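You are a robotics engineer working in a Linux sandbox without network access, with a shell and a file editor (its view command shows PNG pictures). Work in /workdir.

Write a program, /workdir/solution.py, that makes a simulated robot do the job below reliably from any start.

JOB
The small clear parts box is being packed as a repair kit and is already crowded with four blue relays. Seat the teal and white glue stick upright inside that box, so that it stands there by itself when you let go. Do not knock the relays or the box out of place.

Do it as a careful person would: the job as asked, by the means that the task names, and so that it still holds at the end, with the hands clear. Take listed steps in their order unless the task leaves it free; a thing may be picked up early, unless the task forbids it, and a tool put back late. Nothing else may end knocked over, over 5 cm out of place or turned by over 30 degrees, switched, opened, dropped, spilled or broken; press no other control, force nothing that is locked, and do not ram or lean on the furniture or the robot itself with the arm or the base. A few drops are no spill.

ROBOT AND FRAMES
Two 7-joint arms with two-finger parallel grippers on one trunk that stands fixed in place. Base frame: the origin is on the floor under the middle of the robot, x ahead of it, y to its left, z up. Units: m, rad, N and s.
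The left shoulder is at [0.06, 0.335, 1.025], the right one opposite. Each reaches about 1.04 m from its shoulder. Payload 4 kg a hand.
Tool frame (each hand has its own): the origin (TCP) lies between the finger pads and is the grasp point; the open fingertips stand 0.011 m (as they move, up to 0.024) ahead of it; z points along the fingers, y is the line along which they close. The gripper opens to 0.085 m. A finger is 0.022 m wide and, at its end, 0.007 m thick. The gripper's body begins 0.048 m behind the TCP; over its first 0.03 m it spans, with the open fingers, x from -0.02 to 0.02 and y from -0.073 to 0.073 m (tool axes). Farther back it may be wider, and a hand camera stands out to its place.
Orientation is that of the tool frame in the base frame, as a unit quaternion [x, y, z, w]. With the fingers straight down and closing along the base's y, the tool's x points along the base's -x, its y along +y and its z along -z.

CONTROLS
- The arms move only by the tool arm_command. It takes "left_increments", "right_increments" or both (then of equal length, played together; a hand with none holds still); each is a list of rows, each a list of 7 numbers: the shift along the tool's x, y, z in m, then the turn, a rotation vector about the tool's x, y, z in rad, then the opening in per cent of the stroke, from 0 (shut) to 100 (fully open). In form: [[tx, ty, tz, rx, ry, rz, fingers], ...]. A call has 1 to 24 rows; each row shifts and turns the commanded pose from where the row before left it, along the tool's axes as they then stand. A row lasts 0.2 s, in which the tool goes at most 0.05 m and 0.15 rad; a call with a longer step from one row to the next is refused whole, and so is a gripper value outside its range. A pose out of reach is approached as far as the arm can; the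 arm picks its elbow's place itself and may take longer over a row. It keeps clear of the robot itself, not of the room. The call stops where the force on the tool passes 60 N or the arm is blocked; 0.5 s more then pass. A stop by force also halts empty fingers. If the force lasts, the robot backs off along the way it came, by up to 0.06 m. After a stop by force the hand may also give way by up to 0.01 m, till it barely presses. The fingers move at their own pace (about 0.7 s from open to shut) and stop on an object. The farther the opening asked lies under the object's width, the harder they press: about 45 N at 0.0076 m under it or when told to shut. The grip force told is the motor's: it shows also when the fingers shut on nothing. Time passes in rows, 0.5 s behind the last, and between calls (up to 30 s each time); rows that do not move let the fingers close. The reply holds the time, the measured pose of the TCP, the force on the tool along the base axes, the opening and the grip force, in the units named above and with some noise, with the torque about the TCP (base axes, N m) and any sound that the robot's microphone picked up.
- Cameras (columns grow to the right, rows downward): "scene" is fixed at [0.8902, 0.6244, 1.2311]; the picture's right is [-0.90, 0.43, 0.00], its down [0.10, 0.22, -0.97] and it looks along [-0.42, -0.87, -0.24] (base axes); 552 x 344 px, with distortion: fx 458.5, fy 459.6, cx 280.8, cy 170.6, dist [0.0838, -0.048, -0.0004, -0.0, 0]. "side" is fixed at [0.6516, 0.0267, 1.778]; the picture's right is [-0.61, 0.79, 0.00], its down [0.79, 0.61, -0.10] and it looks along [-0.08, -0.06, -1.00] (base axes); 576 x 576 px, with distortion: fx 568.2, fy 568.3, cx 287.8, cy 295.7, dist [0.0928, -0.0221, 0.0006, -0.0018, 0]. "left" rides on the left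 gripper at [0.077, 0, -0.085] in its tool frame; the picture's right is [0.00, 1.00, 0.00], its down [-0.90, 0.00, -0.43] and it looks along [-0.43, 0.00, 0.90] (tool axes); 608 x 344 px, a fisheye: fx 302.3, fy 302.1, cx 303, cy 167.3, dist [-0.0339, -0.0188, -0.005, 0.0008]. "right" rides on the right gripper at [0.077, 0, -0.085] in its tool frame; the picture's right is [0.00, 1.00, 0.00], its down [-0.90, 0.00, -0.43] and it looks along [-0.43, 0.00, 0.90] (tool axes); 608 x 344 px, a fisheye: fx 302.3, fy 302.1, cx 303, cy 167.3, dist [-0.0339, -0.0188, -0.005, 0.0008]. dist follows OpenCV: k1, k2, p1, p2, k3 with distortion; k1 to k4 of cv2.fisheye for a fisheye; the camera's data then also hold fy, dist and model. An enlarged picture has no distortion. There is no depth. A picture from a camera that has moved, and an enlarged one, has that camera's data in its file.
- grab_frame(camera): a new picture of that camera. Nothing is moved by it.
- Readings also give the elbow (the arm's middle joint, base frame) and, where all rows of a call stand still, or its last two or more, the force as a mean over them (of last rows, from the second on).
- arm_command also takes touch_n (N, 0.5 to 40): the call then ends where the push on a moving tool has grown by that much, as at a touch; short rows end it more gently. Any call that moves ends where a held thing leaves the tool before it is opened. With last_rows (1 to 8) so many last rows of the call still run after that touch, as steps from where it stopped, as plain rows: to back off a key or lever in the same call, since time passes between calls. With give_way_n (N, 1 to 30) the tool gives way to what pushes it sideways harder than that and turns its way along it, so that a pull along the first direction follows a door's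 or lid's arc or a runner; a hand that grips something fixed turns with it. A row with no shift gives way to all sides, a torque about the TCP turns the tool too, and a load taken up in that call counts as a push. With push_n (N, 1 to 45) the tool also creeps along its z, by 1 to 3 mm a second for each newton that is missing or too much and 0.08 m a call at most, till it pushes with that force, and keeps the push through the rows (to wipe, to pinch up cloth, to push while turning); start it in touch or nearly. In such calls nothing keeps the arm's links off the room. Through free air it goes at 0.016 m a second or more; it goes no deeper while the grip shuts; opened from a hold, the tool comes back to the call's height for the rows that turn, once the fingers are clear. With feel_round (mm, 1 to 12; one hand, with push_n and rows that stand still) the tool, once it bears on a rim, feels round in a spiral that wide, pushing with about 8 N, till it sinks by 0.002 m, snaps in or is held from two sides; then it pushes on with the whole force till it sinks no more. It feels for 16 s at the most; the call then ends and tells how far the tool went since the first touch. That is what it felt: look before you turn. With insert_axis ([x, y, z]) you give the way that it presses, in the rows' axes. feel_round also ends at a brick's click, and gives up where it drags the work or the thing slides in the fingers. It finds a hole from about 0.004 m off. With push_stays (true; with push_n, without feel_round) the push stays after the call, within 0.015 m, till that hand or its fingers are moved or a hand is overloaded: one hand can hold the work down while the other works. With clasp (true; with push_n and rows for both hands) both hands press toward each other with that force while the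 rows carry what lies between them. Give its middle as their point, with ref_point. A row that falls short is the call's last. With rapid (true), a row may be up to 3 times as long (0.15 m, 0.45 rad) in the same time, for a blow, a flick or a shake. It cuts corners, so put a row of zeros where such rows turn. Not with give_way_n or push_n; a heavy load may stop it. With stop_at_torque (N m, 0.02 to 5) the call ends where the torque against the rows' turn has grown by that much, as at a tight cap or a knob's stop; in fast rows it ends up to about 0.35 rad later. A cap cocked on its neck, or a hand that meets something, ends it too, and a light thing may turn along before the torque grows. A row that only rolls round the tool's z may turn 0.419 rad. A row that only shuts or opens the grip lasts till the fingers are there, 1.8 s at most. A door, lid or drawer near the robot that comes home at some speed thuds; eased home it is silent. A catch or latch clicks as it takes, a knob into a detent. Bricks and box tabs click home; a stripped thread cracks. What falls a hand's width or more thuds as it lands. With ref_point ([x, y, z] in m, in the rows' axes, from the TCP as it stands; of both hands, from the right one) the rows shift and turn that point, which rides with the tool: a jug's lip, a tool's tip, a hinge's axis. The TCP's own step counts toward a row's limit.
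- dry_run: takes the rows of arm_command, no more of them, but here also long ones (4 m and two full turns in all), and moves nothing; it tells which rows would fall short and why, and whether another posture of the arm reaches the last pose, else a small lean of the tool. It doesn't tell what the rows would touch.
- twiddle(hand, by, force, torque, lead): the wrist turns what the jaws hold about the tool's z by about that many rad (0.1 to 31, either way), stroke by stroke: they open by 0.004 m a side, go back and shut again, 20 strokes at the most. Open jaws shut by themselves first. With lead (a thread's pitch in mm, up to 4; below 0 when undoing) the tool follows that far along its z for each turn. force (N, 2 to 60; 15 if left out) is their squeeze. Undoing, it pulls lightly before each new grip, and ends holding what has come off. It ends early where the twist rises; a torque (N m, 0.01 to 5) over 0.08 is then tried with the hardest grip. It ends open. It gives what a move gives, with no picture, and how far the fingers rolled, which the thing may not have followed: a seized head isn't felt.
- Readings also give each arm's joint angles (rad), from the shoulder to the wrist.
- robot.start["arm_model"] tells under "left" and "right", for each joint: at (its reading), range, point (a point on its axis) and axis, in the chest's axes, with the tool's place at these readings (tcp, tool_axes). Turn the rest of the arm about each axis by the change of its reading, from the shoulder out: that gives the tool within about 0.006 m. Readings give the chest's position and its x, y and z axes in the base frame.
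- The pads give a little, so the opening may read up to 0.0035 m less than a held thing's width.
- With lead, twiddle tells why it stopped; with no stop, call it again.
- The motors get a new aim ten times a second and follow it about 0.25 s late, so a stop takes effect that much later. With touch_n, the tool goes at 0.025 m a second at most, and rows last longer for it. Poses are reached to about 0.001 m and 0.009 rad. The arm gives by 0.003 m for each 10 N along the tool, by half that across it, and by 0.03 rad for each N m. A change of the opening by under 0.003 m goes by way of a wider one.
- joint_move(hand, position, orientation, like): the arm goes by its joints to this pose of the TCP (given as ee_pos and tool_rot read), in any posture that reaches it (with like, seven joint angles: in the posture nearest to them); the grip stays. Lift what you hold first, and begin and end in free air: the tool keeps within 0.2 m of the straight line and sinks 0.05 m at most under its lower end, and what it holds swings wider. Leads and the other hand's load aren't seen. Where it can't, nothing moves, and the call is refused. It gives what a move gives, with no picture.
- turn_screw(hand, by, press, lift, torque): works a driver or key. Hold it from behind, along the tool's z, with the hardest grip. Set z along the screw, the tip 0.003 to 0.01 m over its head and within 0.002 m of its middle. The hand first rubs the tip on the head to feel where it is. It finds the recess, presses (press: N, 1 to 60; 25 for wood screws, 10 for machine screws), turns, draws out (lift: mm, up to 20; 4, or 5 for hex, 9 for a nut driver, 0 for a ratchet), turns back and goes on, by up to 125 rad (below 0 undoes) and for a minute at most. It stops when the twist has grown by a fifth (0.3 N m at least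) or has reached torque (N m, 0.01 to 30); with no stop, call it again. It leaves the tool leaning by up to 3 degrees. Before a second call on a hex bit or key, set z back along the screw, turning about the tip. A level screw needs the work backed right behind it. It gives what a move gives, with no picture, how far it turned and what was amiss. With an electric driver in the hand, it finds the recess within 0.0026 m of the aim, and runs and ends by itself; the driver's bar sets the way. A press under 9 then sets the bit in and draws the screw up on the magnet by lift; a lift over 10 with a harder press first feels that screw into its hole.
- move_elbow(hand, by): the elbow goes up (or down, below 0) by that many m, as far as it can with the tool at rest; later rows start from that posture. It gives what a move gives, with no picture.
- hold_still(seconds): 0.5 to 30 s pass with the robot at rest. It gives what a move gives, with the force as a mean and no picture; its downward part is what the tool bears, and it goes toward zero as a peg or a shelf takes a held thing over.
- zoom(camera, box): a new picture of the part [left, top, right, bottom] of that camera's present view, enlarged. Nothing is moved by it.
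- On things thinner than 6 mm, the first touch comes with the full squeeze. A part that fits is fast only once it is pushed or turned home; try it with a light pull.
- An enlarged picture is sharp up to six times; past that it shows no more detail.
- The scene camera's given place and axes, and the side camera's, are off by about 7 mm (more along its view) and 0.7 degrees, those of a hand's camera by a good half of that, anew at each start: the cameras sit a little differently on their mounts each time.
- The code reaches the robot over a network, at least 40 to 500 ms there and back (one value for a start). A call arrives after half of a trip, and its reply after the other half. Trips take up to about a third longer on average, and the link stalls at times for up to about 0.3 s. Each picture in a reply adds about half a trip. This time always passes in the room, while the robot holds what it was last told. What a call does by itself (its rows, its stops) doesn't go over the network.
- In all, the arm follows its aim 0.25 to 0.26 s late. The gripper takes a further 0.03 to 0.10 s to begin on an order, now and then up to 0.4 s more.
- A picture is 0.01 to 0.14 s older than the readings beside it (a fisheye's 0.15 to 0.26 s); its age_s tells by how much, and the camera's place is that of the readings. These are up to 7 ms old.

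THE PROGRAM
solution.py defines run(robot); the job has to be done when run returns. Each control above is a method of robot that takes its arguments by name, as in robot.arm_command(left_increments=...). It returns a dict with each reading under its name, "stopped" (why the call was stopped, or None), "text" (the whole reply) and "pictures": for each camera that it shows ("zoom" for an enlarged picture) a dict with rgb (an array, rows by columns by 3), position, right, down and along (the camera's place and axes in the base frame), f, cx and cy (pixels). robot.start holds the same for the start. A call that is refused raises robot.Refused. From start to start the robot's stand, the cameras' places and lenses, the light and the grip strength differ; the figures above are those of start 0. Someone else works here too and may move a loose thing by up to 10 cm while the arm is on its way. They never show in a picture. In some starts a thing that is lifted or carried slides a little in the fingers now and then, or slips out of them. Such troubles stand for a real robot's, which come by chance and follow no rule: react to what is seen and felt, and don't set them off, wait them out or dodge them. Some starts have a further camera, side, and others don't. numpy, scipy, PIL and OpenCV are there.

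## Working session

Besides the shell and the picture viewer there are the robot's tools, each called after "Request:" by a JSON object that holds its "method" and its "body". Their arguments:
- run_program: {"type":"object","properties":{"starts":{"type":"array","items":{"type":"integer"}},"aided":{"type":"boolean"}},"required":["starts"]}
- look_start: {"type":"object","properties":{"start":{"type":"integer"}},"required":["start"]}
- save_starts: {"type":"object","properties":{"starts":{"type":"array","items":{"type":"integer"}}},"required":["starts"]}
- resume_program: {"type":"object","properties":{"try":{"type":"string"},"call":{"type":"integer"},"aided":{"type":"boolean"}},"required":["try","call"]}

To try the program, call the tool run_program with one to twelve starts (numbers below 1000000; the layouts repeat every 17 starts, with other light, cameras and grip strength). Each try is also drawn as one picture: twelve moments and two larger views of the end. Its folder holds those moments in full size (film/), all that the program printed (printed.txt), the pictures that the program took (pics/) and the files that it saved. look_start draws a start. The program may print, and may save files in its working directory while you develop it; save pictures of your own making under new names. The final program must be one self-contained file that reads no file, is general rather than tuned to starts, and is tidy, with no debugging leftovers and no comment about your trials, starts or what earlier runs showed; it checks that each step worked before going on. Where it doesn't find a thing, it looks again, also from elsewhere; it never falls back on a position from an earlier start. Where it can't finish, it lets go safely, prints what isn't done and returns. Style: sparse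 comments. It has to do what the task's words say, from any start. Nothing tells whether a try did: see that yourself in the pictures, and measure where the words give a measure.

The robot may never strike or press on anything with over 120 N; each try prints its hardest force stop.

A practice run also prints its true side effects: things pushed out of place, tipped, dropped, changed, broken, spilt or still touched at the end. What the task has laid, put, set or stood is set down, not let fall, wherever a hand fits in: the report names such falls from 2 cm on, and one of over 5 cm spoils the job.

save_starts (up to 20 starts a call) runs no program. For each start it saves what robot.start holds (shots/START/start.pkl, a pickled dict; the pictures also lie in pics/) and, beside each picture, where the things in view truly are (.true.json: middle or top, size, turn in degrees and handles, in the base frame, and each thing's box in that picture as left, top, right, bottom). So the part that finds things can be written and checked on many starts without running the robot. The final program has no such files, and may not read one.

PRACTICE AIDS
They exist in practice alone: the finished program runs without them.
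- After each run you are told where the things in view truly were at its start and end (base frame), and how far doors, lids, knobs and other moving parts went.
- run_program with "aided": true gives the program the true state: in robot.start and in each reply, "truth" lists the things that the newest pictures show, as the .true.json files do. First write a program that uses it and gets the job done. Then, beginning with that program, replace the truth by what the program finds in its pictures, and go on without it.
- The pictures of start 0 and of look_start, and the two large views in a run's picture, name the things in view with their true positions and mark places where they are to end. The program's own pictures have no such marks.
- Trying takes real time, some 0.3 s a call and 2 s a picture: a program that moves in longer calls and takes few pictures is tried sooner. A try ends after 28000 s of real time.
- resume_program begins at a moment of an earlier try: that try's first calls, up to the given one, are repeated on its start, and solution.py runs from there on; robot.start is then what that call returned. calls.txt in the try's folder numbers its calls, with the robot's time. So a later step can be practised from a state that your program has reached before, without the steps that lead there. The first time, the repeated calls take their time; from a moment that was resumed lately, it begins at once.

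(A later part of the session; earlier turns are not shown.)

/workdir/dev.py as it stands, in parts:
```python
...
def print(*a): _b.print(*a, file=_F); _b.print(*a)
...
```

```bash
cd /workdir && for s in 3 4; do echo "=== $s"; sed -n '/FAULT/,$p' runs/010_start$s/dev.txt | grep -vE "grab_frame|zoom left|^SPOT" | sed -n '8,42p' | cut -c1-185 ; done
```

```text
=== 3
=== 4
  85 t=125.6 arm_command left [0.5996, 0.2195, 1.1448] w=0.085 j=[-0.408, 0.038, -0.532, 1.979, -0.794, 0.192, 0.892]  
  91 zoom right [('glue ', [0.73, -0.022, 0.872], 90), ('clear', [0.87, -0.005, 0.885], 0)]
FIT_STICK Stick(foot=[ 0.7658 -0.0532  0.8719] axis=[-0.764  0.645  0.021])
  93 t=131.7 arm_command left [0.6943, 0.1567, 1.0381] w=0.085 j=[-0.321, 0.906, -0.539, 0.946, -0.496, 1.309, 1.602]  
  95 t=137.4 arm_command right [0.6107, -0.0152, 0.9521] w=0.0848 j=[1.518, 0.909, 1.187, 2.021, -2.665, 0.288, 1.796]  
  97 zoom right [('glue ', [0.73, -0.022, 0.872], 90), ('clear', [0.87, -0.005, 0.885], 0)]
FIT_STICK Stick(foot=[ 0.7661 -0.053   0.8727] axis=[-0.771  0.637  0.001])
IS_SEATED False [-101.   -48.3    9.8] tilt 1.570
GRIPS 539 cost -0.42 right pos [0.7062, -0.0052, 0.8903] z [0.3892, -0.2396, -0.8894] lean 1.10 clearance 0.0019
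  99 t=144.0 arm_command right [0.5989, -0.2176, 1.1456] w=0.0848 j=[1.108, -0.012, 0.993, 2.014, -0.805, 0.202, 0.906]  
  101 t=148.5 arm_command left [0.5987, 0.2193, 1.1465] w=0.085 j=[-0.407, 0.035, -0.529, 1.976, -0.778, 0.199, 0.878]  
  103 t=151.1 arm_command right [0.599, -0.2174, 1.1456] w=0.0451 j=[1.108, -0.01, 0.991, 2.016, -0.805, 0.201, 0.906]  
  joint_move REFUSED it found no way there; nothing moved
  106 t=158.4 arm_command right [0.691, -0.0305, 1.1425] w=0.0451 j=[0.614, 0.97, 0.84, 0.042, -0.463, 1.862, 1.808]  
FINISH short right by [-12.5 -22.   -2.7]
  108 t=160.8 arm_command right [0.6906, -0.0319, 1.145] w=0.0451 j=[0.609, 0.97, 0.838, 0.033, -0.464, 1.869, 1.808]  
  110 t=168.1 joint_move right [0.5996, -0.2202, 1.1452] w=0.0451 j=[-0.412, 0.038, -0.531, 1.976, -0.805, 0.202, 0.913]  
ATTEMPT False
  112 t=170.4 arm_command right [0.5997, -0.2201, 1.1452] w=0.0451 j=[-0.412, 0.038, -0.531, 1.976, -0.803, 0.202, 0.911]  
  114 t=172.6 arm_command left [0.5998, 0.2195, 1.1463] w=0.085 j=[-0.407, 0.037, -0.531, 1.976, -0.777, 0.195, 0.878]  
  120 zoom right [('glue ', [0.73, -0.022, 0.872], 90), ('clear', [0.87, -0.005, 0.885], 0)]
FIT_STICK Stick(foot=[ 0.7659 -0.0532  0.8724] axis=[-0.765  0.644  0.017])
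  122 t=178.7 arm_command left [0.6074, 0.1658, 0.9917] w=0.085 j=[-0.653, 0.707, -0.675, 1.925, -1.377, 0.654, 2.419]  
  124 t=183.1 arm_command right [0.6127, -0.0164, 0.9536] w=0.0451 j=[0.84, 0.59, 0.091, 1.993, -1.014, -0.623, 0.515]  
  126 zoom right [('glue ', [0.73, -0.022, 0.872], 90), ('clear', [0.87, -0.005, 0.885], 0)]
FIT_STICK Stick(foot=[ 0.7662 -0.0528  0.8733] axis=[-0.772  0.635 -0.002])
IS_SEATED False [-100.9  -48.2   10.3] tilt 1.573
GRIPS 544 cost -0.42 right pos [0.7062, -0.0051, 0.8905] z [0.3918, -0.2406, -0.888] lean 1.10 clearance 0.0021
  128 t=188.9 arm_command right [0.5999, -0.2209, 1.1429] w=0.0451 j=[-0.412, 0.042, -0.531, 1.984, -0.84, 0.192, 0.944]  
  130 t=193.4 arm_command left [0.5987, 0.2189, 1.1467] w=0.085 j=[-0.436, 0.035, -0.562, 1.972, -0.747, 0.202, 0.848]  
  joint_move REFUSED it found no way there; nothing moved
  133 t=199.6 arm_command right [0.6913, -0.0319, 1.1443] w=0.0451 j=[0.583, 0.974, -0.248, 0.059, 0.602, 1.838, 1.78]  
FINISH short right by [-12.1 -23.6  -0.5]
  135 t=201.8 arm_command right [0.691, -0.0307, 1.1454] w=0.0451 j=[0.586, 0.974, -0.248, 0.056, 0.602, 1.838, 1.78]  
  137 t=208.8 joint_move right [0.6001, -0.22, 1.145] w=0.0451 j=[-0.492, 0.045, -0.62, 1.974, -0.759, 0.192, 0.862]  
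```

```bash
cd /workdir && sed -n '/WIDEST/,$p' runs/010_start3/dev.txt | grep -vE "grab_frame|zoom left|^SPOT" | cut -c1-215
```

```text
WIDEST_GAP [[0.7683, -0.0035, 0.8618], 0.014804130020832024]
  44 t=65.3 arm_command right [0.5996, -0.2198, 1.1455] w=0.0851 j=[0.588, 0.005, 0.487, 2.002, -0.869, 0.223, 0.967]  
  46 t=69.5 arm_command left [0.6, 0.2204, 1.1449] w=0.0852 j=[-0.229, 0.031, -0.346, 1.983, -0.826, 0.199, 0.925]  
  52 zoom right [('glue ', [0.65, 0.02, 0.908], 0), ('clear', [0.77, -0.005, 0.885], 0)]
FIT_STICK Stick(foot=[0.6516 0.0192 0.8598] axis=[-0.012  0.011  1.   ])
  54 t=76.1 arm_command left [0.5923, 0.1944, 1.0762] w=0.0852 j=[-0.492, 0.517, -0.346, 1.634, -1.009, 1.127, 1.969]  
  56 t=80.1 arm_command right [0.5569, 0.0028, 1.0173] w=0.0851 j=[1.143, 0.41, 0.347, 2.056, -1.19, -0.497, 0.677]  
  58 zoom right [('glue ', [0.65, 0.02, 0.908], 0), ('clear', [0.77, -0.005, 0.885], 0)]
FIT_STICK Stick(foot=[0.6499 0.0192 0.8596] axis=[0.003 0.01  1.   ])
IS_SEATED False [-118.4   22.7   -2.1] tilt 0.011
  60 t=85.2 arm_command right [0.5989, 0.0096, 0.9667] w=0.0851 j=[1.004, 0.567, 0.274, 2.0, -0.942, -0.517, 0.436]  
  62 zoom right [('glue ', [0.65, 0.02, 0.908], 0), ('clear', [0.77, -0.005, 0.885], 0)]
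IS_SHOWN True 188 of 343
  63 t=88.8 arm_command right [0.6499, 0.0188, 0.9372] w=0.0851 j=[0.906, 0.689, 0.246, 1.873, -0.848, -0.489, 0.374]  
  65 zoom right [('glue ', [0.65, 0.02, 0.908], 0), ('clear', [0.77, -0.005, 0.885], 0)]
IS_SHOWN True 173 of 195
  66 t=92.1 arm_command right [0.6497, 0.0192, 0.9375] w=0.024 j=[0.906, 0.689, 0.246, 1.873, -0.848, -0.489, 0.374]  
PICK True
  68 t=95.6 arm_command right [0.6492, 0.02, 1.0182] w=0.024 j=[1.072, 0.56, 0.483, 1.81, -1.175, -0.278, 0.707]  
  70 t=99.2 arm_command right [0.766, -0.0018, 1.0177] w=0.0 j=[0.85, 0.726, 0.419, 1.47, -1.789, -0.234, 1.328] stopped in row 5 (right hand): the held thing left the tool; the commanded pose is now the 
  72 t=103.2 arm_command right [0.7653, -0.001, 1.1456] w=0.0 j=[0.618, 0.576, 0.016, 1.25, -2.173, -0.541, 1.965]  
  74 t=106.4 arm_command right [0.7651, -0.0002, 1.1461] w=0.0853 j=[0.62, 0.576, 0.017, 1.251, -2.169, -0.539, 1.962]  
  76 t=109.5 arm_command left [0.5914, 0.1934, 1.1461] w=0.0852 j=[-0.489, 0.436, -0.34, 1.511, -0.97, 1.236, 1.789]  
  78 t=114.4 arm_command right [0.6002, -0.2195, 1.1456] w=0.0853 j=[-1.093, 0.166, -1.335, 1.962, -2.906, -0.145, 3.082]  
  80 t=118.6 arm_command left [0.599, 0.2199, 1.1462] w=0.0852 j=[-0.225, 0.026, -0.344, 1.981, -0.789, 0.204, 0.883]  
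  86 zoom right [('glue ', [0.634, 0.001, 0.872], 90), ('clear', [0.77, -0.005, 0.885], 0)]
FIT_STICK Stick(foot=[0.6827 0.0059 0.8738] axis=[-0.995 -0.099 -0.025])
  88 t=125.9 arm_command left [0.5934, 0.1581, 1.0356] w=0.0852 j=[-0.354, 0.642, -0.374, 1.422, -0.737, 1.201, 1.866]  
  90 t=133.7 arm_command right [0.5125, -0.0231, 0.9527] w=0.0853 j=[0.195, 0.805, -1.086, 2.241, -1.037, -1.391, 0.785]  
  92 zoom right [('glue ', [0.634, 0.001, 0.872], 90), ('clear', [0.77, -0.005, 0.885], 0)]
FIT_STICK Stick(foot=[0.6824 0.0069 0.8712] axis=[-0.994 -0.111  0.008])
IS_SEATED False [-85.9  10.5   9.4] tilt 1.563
GRIPS 931 cost -0.42 right pos [0.6066, -0.0028, 0.8892] z [0.4371, 0.1121, -0.8924] lean 1.10 clearance 0.0020
  94 t=140.5 arm_command right [0.6, -0.2192, 1.1447] w=0.0853 j=[-1.089, 0.534, -1.717, 1.962, -1.705, -0.553, 2.039]  
  96 t=145.1 arm_command left [0.5992, 0.2197, 1.1457] w=0.0852 j=[-0.222, 0.028, -0.342, 1.981, -0.799, 0.202, 0.895]  
  98 t=147.9 arm_command right [0.6, -0.2193, 1.1447] w=0.0447 j=[-1.089, 0.534, -1.719, 1.962, -1.705, -0.553, 2.04]  
  100 t=159.2 joint_move right [0.6067, -0.007, 1.1448] w=0.0447 j=[0.094, 0.949, -1.778, 1.025, -1.634, -1.766, -1.073]  
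  102 t=162.8 arm_command right [0.6063, -0.0065, 0.9479] w=0.0447 j=[-0.024, 1.22, -1.686, 1.491, -1.464, -1.553, -1.393]  
  104 t=168.1 arm_command right [0.6066, -0.0028, 0.8872] w=0.0447 j=[-0.023, 1.302, -1.614, 1.557, -1.384, -1.487, -1.464]  
  106 t=171.1 arm_command right [0.6067, -0.0027, 0.8875] w=0.0247 j=[-0.023, 1.302, -1.614, 1.557, -1.384, -1.487, -1.463]  
  108 t=176.9 arm_command right [0.606, -0.0032, 1.1433] w=0.0247 j=[0.105, 0.949, -1.77, 1.019, -1.635, -1.763, -1.075]  
  joint_move REFUSED it found no way there; nothing moved
  111 t=185.4 arm_command right [0.6309, 0.0118, 1.1275] w=0.0247 j=[1.159, 0.339, 0.684, 1.777, -3.035, -0.056, -3.079]  
  112 t=186.3 arm_command right [0.632, 0.0107, 1.1272] w=0.0247 j=[1.143, 0.335, 0.668, 1.782, -3.037, -0.045, -3.079]  
FINISH short right by [-4.  -5.6  2.2]
  114 t=188.8 arm_command right [0.6326, 0.0093, 1.1252] w=0.0247 j=[1.112, 0.332, 0.635, 1.784, -3.04, -0.04, -3.075]  
FINISH short right by [ -3.4  -6.9 113.9]
  116 t=194.8 arm_command right [0.6348, 0.0082, 1.0736] w=0.0247 j=[1.035, 0.398, 0.565, 1.869, -3.037, 0.113, -3.079]  
  117 t=199.2 arm_command right [0.6358, 0.01, 1.021] w=0.0247 j=[1.016, 0.496, 0.552, 1.934, -3.061, 0.265, -3.06]  
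  118 t=203.5 arm_command right [0.6374, 0.009, 0.9722] w=0.0247 j=[1.0, 0.604, 0.543, 1.986, -3.079, 0.421, -3.04]  
FINISH short right by [ 1.4 -7.4 46.2]
Not done: the glue stick does not stand in the box: the fallen glue stick could not be stood up
  120 t=205.9 arm_command right [0.6375, 0.0089, 0.9723] w=0.0247 j=[0.998, 0.602, 0.541, 1.984, -3.077, 0.419, -3.04]  
  122 t=212.3 arm_command right [0.6068, -0.0022, 0.9632] w=0.0244 j=[0.129, 0.735, -0.892, 1.457, -2.122, -0.951, -1.208]  
  124 t=219.2 arm_command right [0.6068, -0.0028, 0.8932] w=0.0244 j=[0.166, 0.803, -0.794, 1.555, -2.004, -0.81, -1.351]  
  125 t=220.7 arm_command right [0.6074, -0.0019, 0.8886] w=0.0244 j=[0.173, 0.81, -0.785, 1.557, -1.995, -0.801, -1.36] stopped in row 4 (right hand): the force on the tool changed by as much as was asked; the  
FINISH short right by [ 0.7  0.8 11.1]
  127 t=223.4 arm_command right [0.6074, -0.002, 0.8886] w=0.0447 j=[0.173, 0.81, -0.785, 1.557, -1.995, -0.801, -1.36]  
  129 t=227.4 arm_command right [0.5667, -0.0118, 0.9683] w=0.0447 j=[0.113, 0.646, -0.892, 1.59, -2.145, -0.908, -1.276]  
  131 t=234.4 arm_command right [0.5999, -0.2108, 1.1384] w=0.0447 j=[-1.023, 0.178, -1.271, 1.96, -3.046, -0.145, -2.944]  
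  132 t=235.3 arm_command right [0.6011, -0.2185, 1.1462] w=0.0447 j=[-1.052, 0.148, -1.279, 1.951, -3.081, -0.157, -3.03]  
  134 t=237.7 arm_command left [0.5993, 0.2199, 1.1457] w=0.0852 j=[-0.222, 0.028, -0.34, 1.981, -0.798, 0.201, 0.894]  
cpu 7
```

View /workdir/runs/010_start3/film.png

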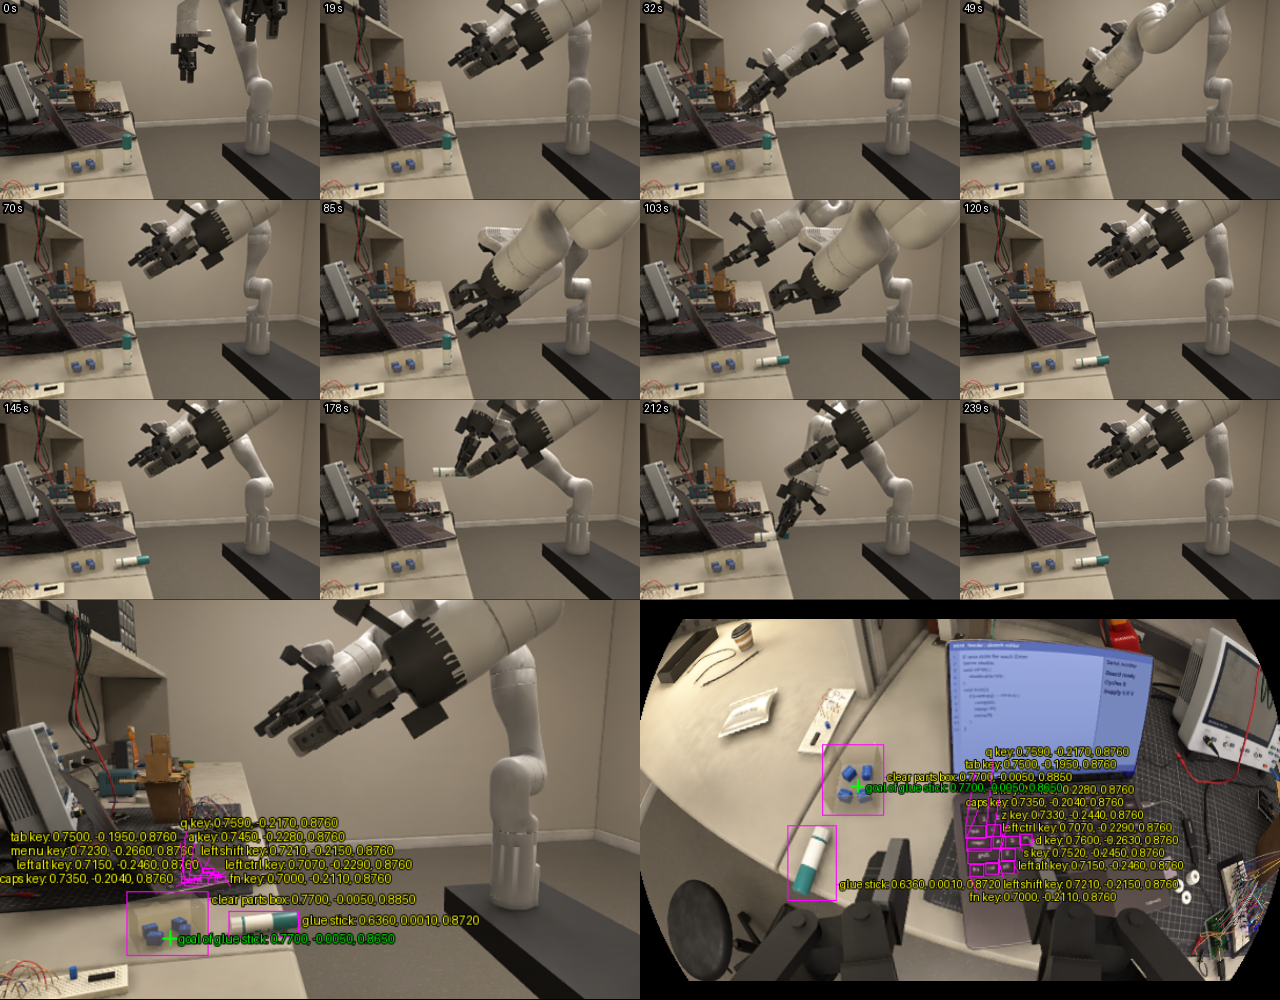

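```bash
cd /workdir && python3 - <<'EOF'
import glob,re,pickle,numpy as np
from scipy.spatial.transform import Rotation as R
rows=[]
for d in sorted(glob.glob('runs/00[789]_*')):
    st,log=pickle.load(open(d+'/log.pkl','rb'))
    last=None
    for i,(n,k,r) in enumerate(log):
        if n=='arm_command' and 'right_increments' in k and r['stopped'] and 'force on the tool changed' in r['stopped']:
            prev=[x for x in log[:i] if x[0]=='hold_still'][-1][2]
            a=log[i+1][2]
            inc=np.array(k['right_increments'])[:,:3].sum(0); w=R.from_quat(prev['right_tool_rot']).apply(inc)
            dl=(np.array(a['right_ee_pos'])-prev['right_ee_pos']-w*0.8)[:2]*1000
            rows.append((a['right_joint angles'][5],a['right_joint angles'][4],np.linalg.norm(dl),a['right_ee_pos'][0],a['right_elbow']))
for r in sorted(rows): print(np.round(r[:4],2),r[4])
EOF
```

```text
[-0.76 -1.19  0.66  0.82] [0.4004, -0.2468, 1.258]
[-0.67 -1.25  0.7   0.82] [0.3813, -0.2237, 1.2684]
[-0.64 -1.4   0.11  0.87] [0.4056, -0.2129, 1.2383]
[-0.24 -1.11  1.13  0.77] [0.2712, -0.0934, 1.3023]
[-0.24 -1.61  0.51  0.82] [0.3107, -0.1052, 1.2783]
[-0.24 -1.13  1.01  0.77] [0.2743, -0.0957, 1.306]
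[-0.2  -1.1   0.04  0.77] [0.2693, -0.0871, 1.2961]
[-0.2  -1.06  0.82  0.77] [0.2677, -0.0906, 1.2983]
[-0.13 -0.98  0.92  0.77] [0.2569, -0.067, 1.2872]
[-0.11 -1.79  0.9   0.82] [0.291, -0.0754, 1.2692]
[0.02 0.35 0.21 0.82] [0.2809, -0.052, 1.2503]
[0.02 0.03 0.34 0.82] [0.2756, -0.0475, 1.2489]
[0.02 0.33 1.73 0.82] [0.2779, -0.0507, 1.255]
[ 0.03 -0.21  0.67  0.82] [0.2772, -0.048, 1.2471]
[0.03 0.93 0.65 0.82] [0.2786, -0.0524, 1.2537]
[ 0.04 -0.73  1.25  0.82] [0.2755, -0.046, 1.2454]
[0.04 0.68 1.46 0.82] [0.2821, -0.0502, 1.2522]
[ 0.04 -0.4   1.69  0.82] [0.276, -0.0446, 1.2487]
[ 0.04 -0.45  0.15  0.82] [0.279, -0.0461, 1.2476]
[ 0.05 -0.86  1.44  0.82] [0.2742, -0.0437, 1.2431]
[ 0.06 -0.9   2.23  0.82] [0.2706, -0.0411, 1.2448]
[ 0.16 -0.44  0.2   0.87] [0.3123, -0.0485, 1.2073]
[ 0.18 -0.52  0.86  0.87] [0.3115, -0.0455, 1.2065]
[0.19 0.74 0.58 0.87] [0.3286, -0.0897, 1.2353]
[ 0.19 -0.75  0.83  0.87] [0.305, -0.0373, 1.2023]
[ 0.22 -0.89  1.35  0.87] [0.3013, -0.0321, 1.1927]
[ 0.23 -0.93  0.17  0.87] [0.3025, -0.03, 1.1907]
[0.29 1.61 0.71 0.82] [0.3196, -0.1177, 1.2787]
```

```bash
cd /workdir && cat part_vision.py
```

```text
"""Stands the glue stick in the gap between the four relays in the clear parts box.

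The right hand carries the stick while the left hand's camera watches from the side.
Both hand cameras are first calibrated on the relays, as the gap is a close fit.
"""
import itertools

import cv2
import numpy as np
from scipy.optimize import least_squares
from scipy.spatial import Delaunay
from scipy.spatial.transform import Rotation

UP = np.array([0.0, 0.0, 1.0])

RELAY_SIZE, RELAY_BEVEL = np.array([0.0188, 0.0148, 0.015]), 0.001
BOX_HEIGHT, BOX_FLOOR, BOX_RADIUS = 0.05, 0.002, 0.06
STICK_LENGTH, STICK_RADIUS = 0.0966, 0.012
CAP_LENGTH, CAP_RADIUS, CAP_BEVEL = 0.0372, 0.0123, 0.003
RING_HEIGHTS = (0.0152, 0.019)
# Colour, spread and root of the area by which a thing is spotted from afar.
RELAYS_PATCH, CAP_PATCH = ("blue", 0.035, 0.04), ("teal", 0.008, 0.028)

HAND_LENGTH, WRIST_REACH = 0.31, 0.715
EASY_JOINTS = [0.2, 0.4, -0.2, 1.9, 0.0, 0.0, 0.0]
HALF_OPEN = 52
# Slices through the half-open hand and its camera, in tool axes: least and most x, half width, z.
HAND_SLICES = [(-0.011, 0.011, 0.029, 0.023), (-0.011, 0.011, 0.038, 0.0), (-0.015, 0.015, 0.055, -0.025),
               (-0.02, 0.02, 0.073, -0.048), (-0.04, 0.1, 0.045, -0.075), (-0.045, 0.1, 0.045, -0.12),
               (-0.05, 0.05, 0.05, -0.2)]
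HAND_POINTS = np.array([(x, y, z) for low, high, half, z in HAND_SLICES
                        for x in np.linspace(low, high, 3) for y in (-half, 0, half)])

GRASP_LEAN, GRASP_DEPTH = 1.05, 0.019
CARRY_HEIGHT, HOVER_HEIGHT = BOX_HEIGHT + 0.025, RELAY_SIZE[2] + 0.005

# Sideways offset and lean of the hands for a look over the whole bench.
OVERVIEWS = [(0.22, 1.0), (0.13, 0.65), (0.33, 0.85)]
# Heading offset, lean, roll, distance and pitch of each hand's looks at the relays.
SURVEY_VIEWS = [(0, 1.15, 0, 0.37, 0.1), (0.3, 0.9, 0.5, 0.29, 0.15),
                (-0.2, 0.9, -0.5, 0.29, 0.15), (0, 0.9, 0, 0.28, 0.25)]
# Heading and lean of the watching hand.
SIDE_VIEWS = [(-1.25, 1.05), (-1.5, 0.9), (-1.05, 1.15)]


class Unfinished(Exception):
    """The job cannot be carried on."""


class Slipped(Exception):
    """The stick is no longer in the fingers."""


# Geometry

def unit(vector):
    return vector / np.linalg.norm(vector, axis=-1, keepdims=True)


def turn(vector):
    return Rotation.from_rotvec(vector).as_matrix()


def across(axis):
    first = unit(np.cross(axis, np.eye(3)[np.argmin(np.abs(axis))]))
    return np.array([first, np.cross(axis, first)])


def level(heading):
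    return np.array([np.cos(heading), np.sin(heading), 0.0])


def posture(heading, lean, roll=0.0):
    """Tool axes with the fingers leaning from straight down to the heading, camera on top."""
    z = np.sin(lean) * level(heading) - np.cos(lean) * UP
    x = np.cos(lean) * level(heading) + np.sin(lean) * UP
    return np.c_[x, np.cross(z, x), z] @ turn(UP * roll)


def hull(points):
    return points[cv2.convexHull(points.astype(np.float32), returnPoints=False)[:, 0]]


def signed_distance(points, polygon):
    """Distance from each point to the polygon's edge, negative inside."""
    sx, sy = (np.roll(polygon, -1, axis=0) - polygon).T
    dx, dy = points[:, :1] - polygon[:, 0], points[:, 1:] - polygon[:, 1]
    along = np.clip((dx * sx + dy * sy) / (sx ** 2 + sy ** 2 + 1e-18), 0, 1)
    distance = np.sqrt(((dx - along * sx) ** 2 + (dy - along * sy) ** 2).min(axis=1))
    crossed = ((dy >= 0) != (dy >= sy)) & ((dx * sy < dy * sx) == (sy > 0))
    return np.where(crossed.sum(axis=1) % 2, -distance, distance)


def soften(distances, scale):
    """Residuals in which distances beyond the scale count little."""
    return np.sign(distances) * np.sqrt(0.1 * np.log1p((distances / scale) ** 2))


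def solve(residuals, start):
    step = least_squares(lambda x: residuals(start + x), 0 * start, x_scale=0.001, max_nfev=15, ftol=1e-4)
    return start + step.x


# Pictures

class View:
    """A picture and its camera's pose. Image points are undistorted: x/z and y/z."""

    def __init__(self, picture, camera):
        self.picture, self.camera = picture, camera
        self.origin = self.given_origin = np.array(picture["position"], float)
        self.axes = self.given_axes = np.array([picture[k] for k in ("right", "down", "along")], float).T
        self.rgb = cv2.GaussianBlur(picture["rgb"].astype(np.float32), (0, 0), 0.7)
        self.blobs = {colour: self.find_blobs(mask) for colour, mask in self.masks().items()}

    def correct(self, mount):
        self.origin = self.given_origin + self.given_axes @ mount[:3]
        self.axes = self.given_axes @ turn(mount[3:])
        return self

    def project(self, points):
        local = (points - self.origin) @ self.axes
        return local[..., :2] / np.maximum(local[..., 2:], 1e-3)

    def depth(self, point):
        return (point - self.origin) @ self.axes[:, 2]

    def ray(self, point):
        return unit(self.axes @ np.append(point, 1.0))

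    def undistort(self, pixels):
        lens = self.picture
        points = (pixels - [lens["cx"], lens["cy"]]) / [lens["f"], lens.get("fy", lens["f"])]
        if lens.get("dist") is None:
            return points
        model = cv2.fisheye if lens.get("model") == "fisheye" else cv2
        return model.undistortPoints(points[:, None], np.eye(3), np.array(lens["dist"], float))[:, 0]

    def masks(self):
        sample = self.rgb[::4, ::4].reshape(-1, 3) + 1
        sample = sample[sample[:, 1] >= np.median(sample[:, 1])]
        cast = np.clip(np.median(sample / sample[:, 1:2], axis=0), [0.95, 1, 0.75], [1.25, 1, 1.05])
        red, green, blue = np.log(self.rgb / cast + 30).transpose(2, 0, 1)
        greenness, blueness = green - red, blue - green
        bluish = blueness > 0.75 * greenness
        return {"blue": bluish & (blueness > 0.15) & (greenness > 0.03),
                "teal": ~bluish & (greenness > 0.1) & (self.rgb[..., 0] < 170)}

    def find_blobs(self, mask):
        contours, _ = cv2.findContours(mask.astype(np.uint8), cv2.RETR_EXTERNAL, cv2.CHAIN_APPROX_NONE)
        return [Blob(self, contour[:, 0]) for contour in contours if cv2.contourArea(contour) >= 10]

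    def edges(self, colour, centre, radius):
        """Points, about 0.6 mm apart, on the outlines of this colour in a ball round the centre."""
        found = [blob.edge() for blob in self.blobs[colour]
                 if blob.miss(centre) < radius and blob.width(centre) < 1.5 * radius]
        stride = round(0.00055 * self.picture["f"] / max(self.depth(centre), 0.05))
        return np.vstack(found + [np.zeros((0, 2))])[::max(stride, 1)]


class Blob:
    def __init__(self, view, contour):
        self.view, self.contour = view, contour
        moments = cv2.moments((1000 * view.undistort(contour.astype(float))).astype(np.float32))
        self.middle = np.array([moments["m10"], moments["m01"]]) / (1000 * moments["m00"] + 1e-9)
        self.angle = np.sqrt(moments["m00"] / (1 + self.middle @ self.middle) ** 1.5) / 1000

    def ray(self):
        return self.view.ray(self.middle)

    def at_height(self, height):
        origin, ray = self.view.origin, self.ray()
        return origin + ray * (height - origin[2]) / ray[2]

    def miss(self, point):
        offset, ray = point - self.view.origin, self.ray()
        return np.linalg.norm(offset - ray * max(offset @ ray, 0))

    def width(self, point):
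        return self.angle * np.linalg.norm(point - self.view.origin)

    def edge(self):
        """The contour, moved to the steepest colour step near it, less the picture's border."""
        contour, rgb = self.contour, self.view.rgb
        tangent = np.roll(contour, -3, axis=0) - np.roll(contour, 3, axis=0)
        normal = unit(tangent[:, ::-1] * [-1, 1] + 1e-6)
        steps = np.linspace(-4, 4, 17)
        probes = (contour[:, None] + normal[:, None] * steps[:, None]).astype(np.float32)
        profile = cv2.remap(rgb, probes, None, cv2.INTER_LINEAR, borderMode=cv2.BORDER_REPLICATE)
        slope = np.linalg.norm(profile[:, 2:] - profile[:, :-2], axis=2)
        weight = np.maximum(slope - 0.7 * slope.max(axis=1, keepdims=True), 1e-6)
        pixels = contour + normal * (weight @ steps[1:-1] / weight.sum(axis=1))[:, None]
        inside = ((contour > 2) & (contour < np.array(rgb.shape[1::-1]) - 3)).all(axis=1)
        return self.view.undistort(pixels)[inside]


def crossing(blobs):
    """The point nearest to the rays through the blobs."""
    normals = [np.eye(3) - np.outer(blob.ray(), blob.ray()) for blob in blobs]
    return np.linalg.lstsq(sum(normals), sum(n @ b.view.origin for n, b in zip(normals, blobs)), rcond=None)[0]


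def spot(views, colour, radius, width):
    """Places in reach where several views show about width**2 of this colour, best first."""
    def members(view, point):
        slack = radius + 0.015 * np.linalg.norm(point - view.origin)
        return [b for b in sized[view] if b.miss(point) < slack and b.width(point) > width / 5]

    def score(point):
        areas = np.array([sum(b.width(point) ** 2 for b in members(view, point)) for view in views])
        return np.exp(-np.log(areas / width ** 2 + 1e-9) ** 2).sum()

    sized = {view: sorted(view.blobs[colour], key=lambda b: -b.angle)[:25] for view in views}
    found = []
    for first, second in itertools.combinations(views, 2):
        for pair in itertools.product(sized[first], sized[second]):
            point = crossing(pair)
            if (0.2 < point[0] < 1.15 and abs(point[1]) < 0.8 and 0.5 < point[2] < 1.2
                    and all(b.miss(point) < 0.012 and width / 5 < b.width(point) < 1.5 * width for b in pair)):
                found.append((score(point), point))
    places = []
    for value, point in sorted(found, key=lambda item: -item[0]):
        if value > 1.0:
            place = crossing([blob for view in views for blob in members(view, point)])
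            if all(np.linalg.norm(place - other) > 0.06 for other in places):
                places.append(place)
    return places


# The relays: one row of x, y, z and yaw each

def relay_distances(view, points, relays):
    """Metres from the image points to the outline of each relay."""
    corners = np.array(list(itertools.product((-1, 1), repeat=3))) * (RELAY_SIZE / 2 - RELAY_BEVEL)
    return np.array([signed_distance(points, hull(view.project(r[:3] + corners @ turn(UP * r[3]).T)))
                     * view.depth(r[:3]) - RELAY_BEVEL for r in relays])


def relay_blobs(view, centre):
    """The four relays as separate patches, or nothing."""
    blobs = [b for b in view.blobs["blue"] if b.miss(centre) < 0.06 and 0.011 < b.width(centre) < 0.03]
    return blobs if len(blobs) == 4 else None


def guess_relays(views, centre):
    """Rough poses from the views that show all four relays apart; None without two such views."""
    groups = [group for group in (relay_blobs(view, centre) for view in views) if group]
    if len(groups) < 2:
        return None

    def layout(group):
        points = np.array([blob.at_height(centre[2]) for blob in group])
        return points - points.mean(axis=0)

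    groups.sort(key=lambda group: group[0].ray()[2])
    steepest = layout(groups[0])
    groups = [min(itertools.permutations(group), key=lambda g: np.abs(layout(g) - steepest).sum())
              for group in groups]
    centre = np.mean([crossing(blobs) for blobs in zip(*groups)], axis=0)

    def yaw(blob):
        points, place = blob.edge(), blob.at_height(centre[2])
        return min(np.arange(0, np.pi, 0.1),
                   key=lambda angle: np.abs(relay_distances(blob.view, points, [np.append(place, angle)])).sum())

    return np.c_[centre + layout(groups[0]), [yaw(blob) for blob in groups[0]]]


def fit_relays(views, relays, mounts, calibrate):
    """Fits the outlines, with the cameras' mounts if asked. Gives relays, mounts and misfit."""
    points = [view.edges("blue", relays[:, :3].mean(axis=0), 0.055) for view in views]

    def unpack(x):
        shifts = np.c_[x[0:4], x[4:8], np.full(4, x[12]), 100 * x[8:12]]
        fitted = dict(zip(mounts, x[13:].reshape(-1, 6) * [1, 1, 1, 2, 2, 2])) if calibrate else mounts
        return relays + shifts, fitted

    def distances(x):
        poses, fitted = unpack(x)
        return [relay_distances(view.correct(fitted[view.camera]), seen, poses).min(axis=0)
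                for view, seen in zip(views, points)]

    x = np.zeros(13 + 6 * len(mounts) * calibrate)
    for scale in (0.006, 0.0015, 0.0004):
        x = solve(lambda x: np.concatenate([soften(d, scale) for d in distances(x)]
                                           + [x[13:] / 0.004 * np.sqrt(0.0004 / scale)]), x)
    return *unpack(x), np.percentile([np.median(np.abs(d)) if len(d) > 20 else 1 for d in distances(x)], 75)


def widest_gap(relays):
    """Middle, on the box's floor, and radius of the largest free circle amid the relays."""
    steps = np.arange(-0.03, 0.03, 0.0002)
    grid = relays[:, :2].mean(axis=0) + np.stack(np.meshgrid(steps, steps), axis=-1).reshape(-1, 2)
    grid = grid[Delaunay(relays[:, :2], qhull_options="QJ").find_simplex(grid) >= 0]
    room = np.array([np.linalg.norm(np.maximum(np.abs((grid - r[:2]) @ turn(UP * r[3])[:2, :2])
                                               - RELAY_SIZE[:2] / 2, 0), axis=1) for r in relays])
    best = np.argmin(np.exp(-room / 0.0005).sum(axis=0))
    return np.append(grid[best], relays[0, 2] - RELAY_SIZE[2] / 2), room[:, best].min()


# The glue stick

class Stick:
    def __init__(self, top, axis):
        self.top, self.axis = top, unit(axis)
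        self.cap = top - self.axis * GRASP_DEPTH
        self.foot = top - self.axis * STICK_LENGTH
        self.middle = (self.top + self.foot) / 2
        self.tilt = np.arccos(np.clip(self.axis[2], -1, 1))

    def cap_distances(self, view, points):
        angles = np.linspace(0, 2 * np.pi, 32, endpoint=False)
        circle = np.c_[np.cos(angles), np.sin(angles)] @ across(self.axis)
        profile = [(CAP_RADIUS - CAP_BEVEL * (1 - np.cos(a)), CAP_BEVEL * (1 - np.sin(a)))
                   for a in np.linspace(0, np.pi / 2, 4)] + [(CAP_RADIUS, CAP_LENGTH)]
        surface = np.vstack([self.top - self.axis * drop + circle * radius for radius, drop in profile])
        return signed_distance(points, hull(view.project(surface))) * view.depth(self.top)

    def ring_distances(self, view, points):
        sideways = np.cross(self.axis, view.origin - self.foot)
        limit = np.arccos(STICK_RADIUS / max(np.linalg.norm(sideways), STICK_RADIUS))
        angles, sideways = np.linspace(-limit, limit, 13)[:, None], unit(sideways)
        arc = self.foot + STICK_RADIUS * (np.cos(angles) * np.cross(sideways, self.axis)
                                          + np.sin(angles) * sideways)
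        band = np.vstack([arc + self.axis * RING_HEIGHTS[0], arc[::-1] + self.axis * RING_HEIGHTS[1]])
        return signed_distance(points, view.project(band)) * view.depth(self.foot)

    def distances(self, view, points):
        cap = self.cap_distances(view, points)
        if abs(unit(view.origin - self.foot) @ self.axis) > 0.9:
            return cap
        ring = self.ring_distances(view, points)
        return np.where(np.abs(ring) < np.abs(cap), ring, cap)

    def is_shown(self, view):
        return np.sum(np.abs(self.cap_distances(view, view.edges("teal", self.cap, 0.04))) < 0.002) > 70


def fit_stick(views, near):
    """The stick as it stands, leans or lies about this place; None if the views don't agree on one."""
    caps = [max(view.blobs["teal"], key=lambda b: b.angle * (b.miss(near) < 0.05), default=None) for view in views]
    if not all(cap and cap.miss(near) < 0.05 for cap in caps):
        return None
    cap = crossing(caps)
    points = [view.edges("teal", cap, 0.1) for view in views]
    if min(map(len, points)) < 40:
        return None

    def residuals(stick, scale):
        return np.concatenate([soften(stick.distances(v, p), scale) for v, p in zip(views, points)])

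    def refine(stick):
        def moved(x):
            return Stick(stick.top + x[:3], stick.axis + x[3:] @ across(stick.axis) / STICK_LENGTH)
        x = np.zeros(5)
        for scale in (0.002, 0.0005):
            x = solve(lambda x: residuals(moved(x), scale), x)
        return moved(x)

    axes = [UP] + [np.cos(rise) * level(heading) + np.sin(rise) * UP
                   for rise in (0, 0.4, 0.8, 1.2) for heading in np.arange(0, 2 * np.pi, 0.2)]
    guesses = sorted((Stick(cap + axis * CAP_LENGTH / 2, axis) for axis in axes),
                     key=lambda stick: np.sum(residuals(stick, 0.003) ** 2))
    stick = min(map(refine, guesses[:4]), key=lambda stick: np.sum(residuals(stick, 0.0005) ** 2))
    agreed = [np.mean(np.abs(stick.distances(v, p)) < 0.001) for v, p in zip(views, points)]
    return stick if min(agreed) > 0.25 and max(agreed) > 0.45 else None


def fit_held_stick(views, expected, pinch, relays):
    """The stick in fingers that close along `pinch`, placed relative to the relays in the same views.

    Each camera may shift a little, which takes up what its calibration has left over.
    None unless the holding hand's view shows the cap, and the side view the ring and every relay.
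    """
    origins = [view.origin for view in views]
    forward = unit(np.cross(pinch, expected.axis))
    teal = [view.edges("teal", expected.middle, 0.075) for view in views]
    blue = [view.edges("blue", relays[:, :3].mean(axis=0), 0.045) for view in views]

    def pose(x):
        for view, origin, shift in zip(views, origins, x[4:].reshape(-1, 3)):
            view.origin = origin + shift
        return Stick(expected.top + x[:3], np.cross(forward, pinch) + forward * x[3] / STICK_LENGTH)

    def residuals(x, scale):
        stick = pose(x)
        groups = [stick.distances(view, points) for view, points in zip(views, teal)]
        groups += [relay_distances(view, points, relays).min(axis=0) for view, points in zip(views, blue)]
        return np.append(soften(np.concatenate(groups), scale), x[4:] / 0.0007 * 0.0004 / scale)

    def matches(distances):
        return np.sum(np.abs(distances) < 0.0007, axis=-1).min()

    x = solve(lambda x: residuals(x, 0.003), np.zeros(4 + 3 * len(views)))
    swings = [np.r_[x[:3], swing, x[4:]] for swing in np.arange(-0.06, 0.06, 0.003)]
    x = min(swings, key=lambda x: np.sum(residuals(x, 0.002) ** 2))
    for scale in (0.001, 0.0004):
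        x = solve(lambda x: residuals(x, scale), x)
    stick = pose(x)
    shown = (matches(stick.cap_distances(views[0], teal[0])) > 60
             and matches(stick.ring_distances(views[1], teal[1])) > 25
             and matches(relay_distances(views[1], blue[1], relays)) > 18)
    return stick if shown else None
```

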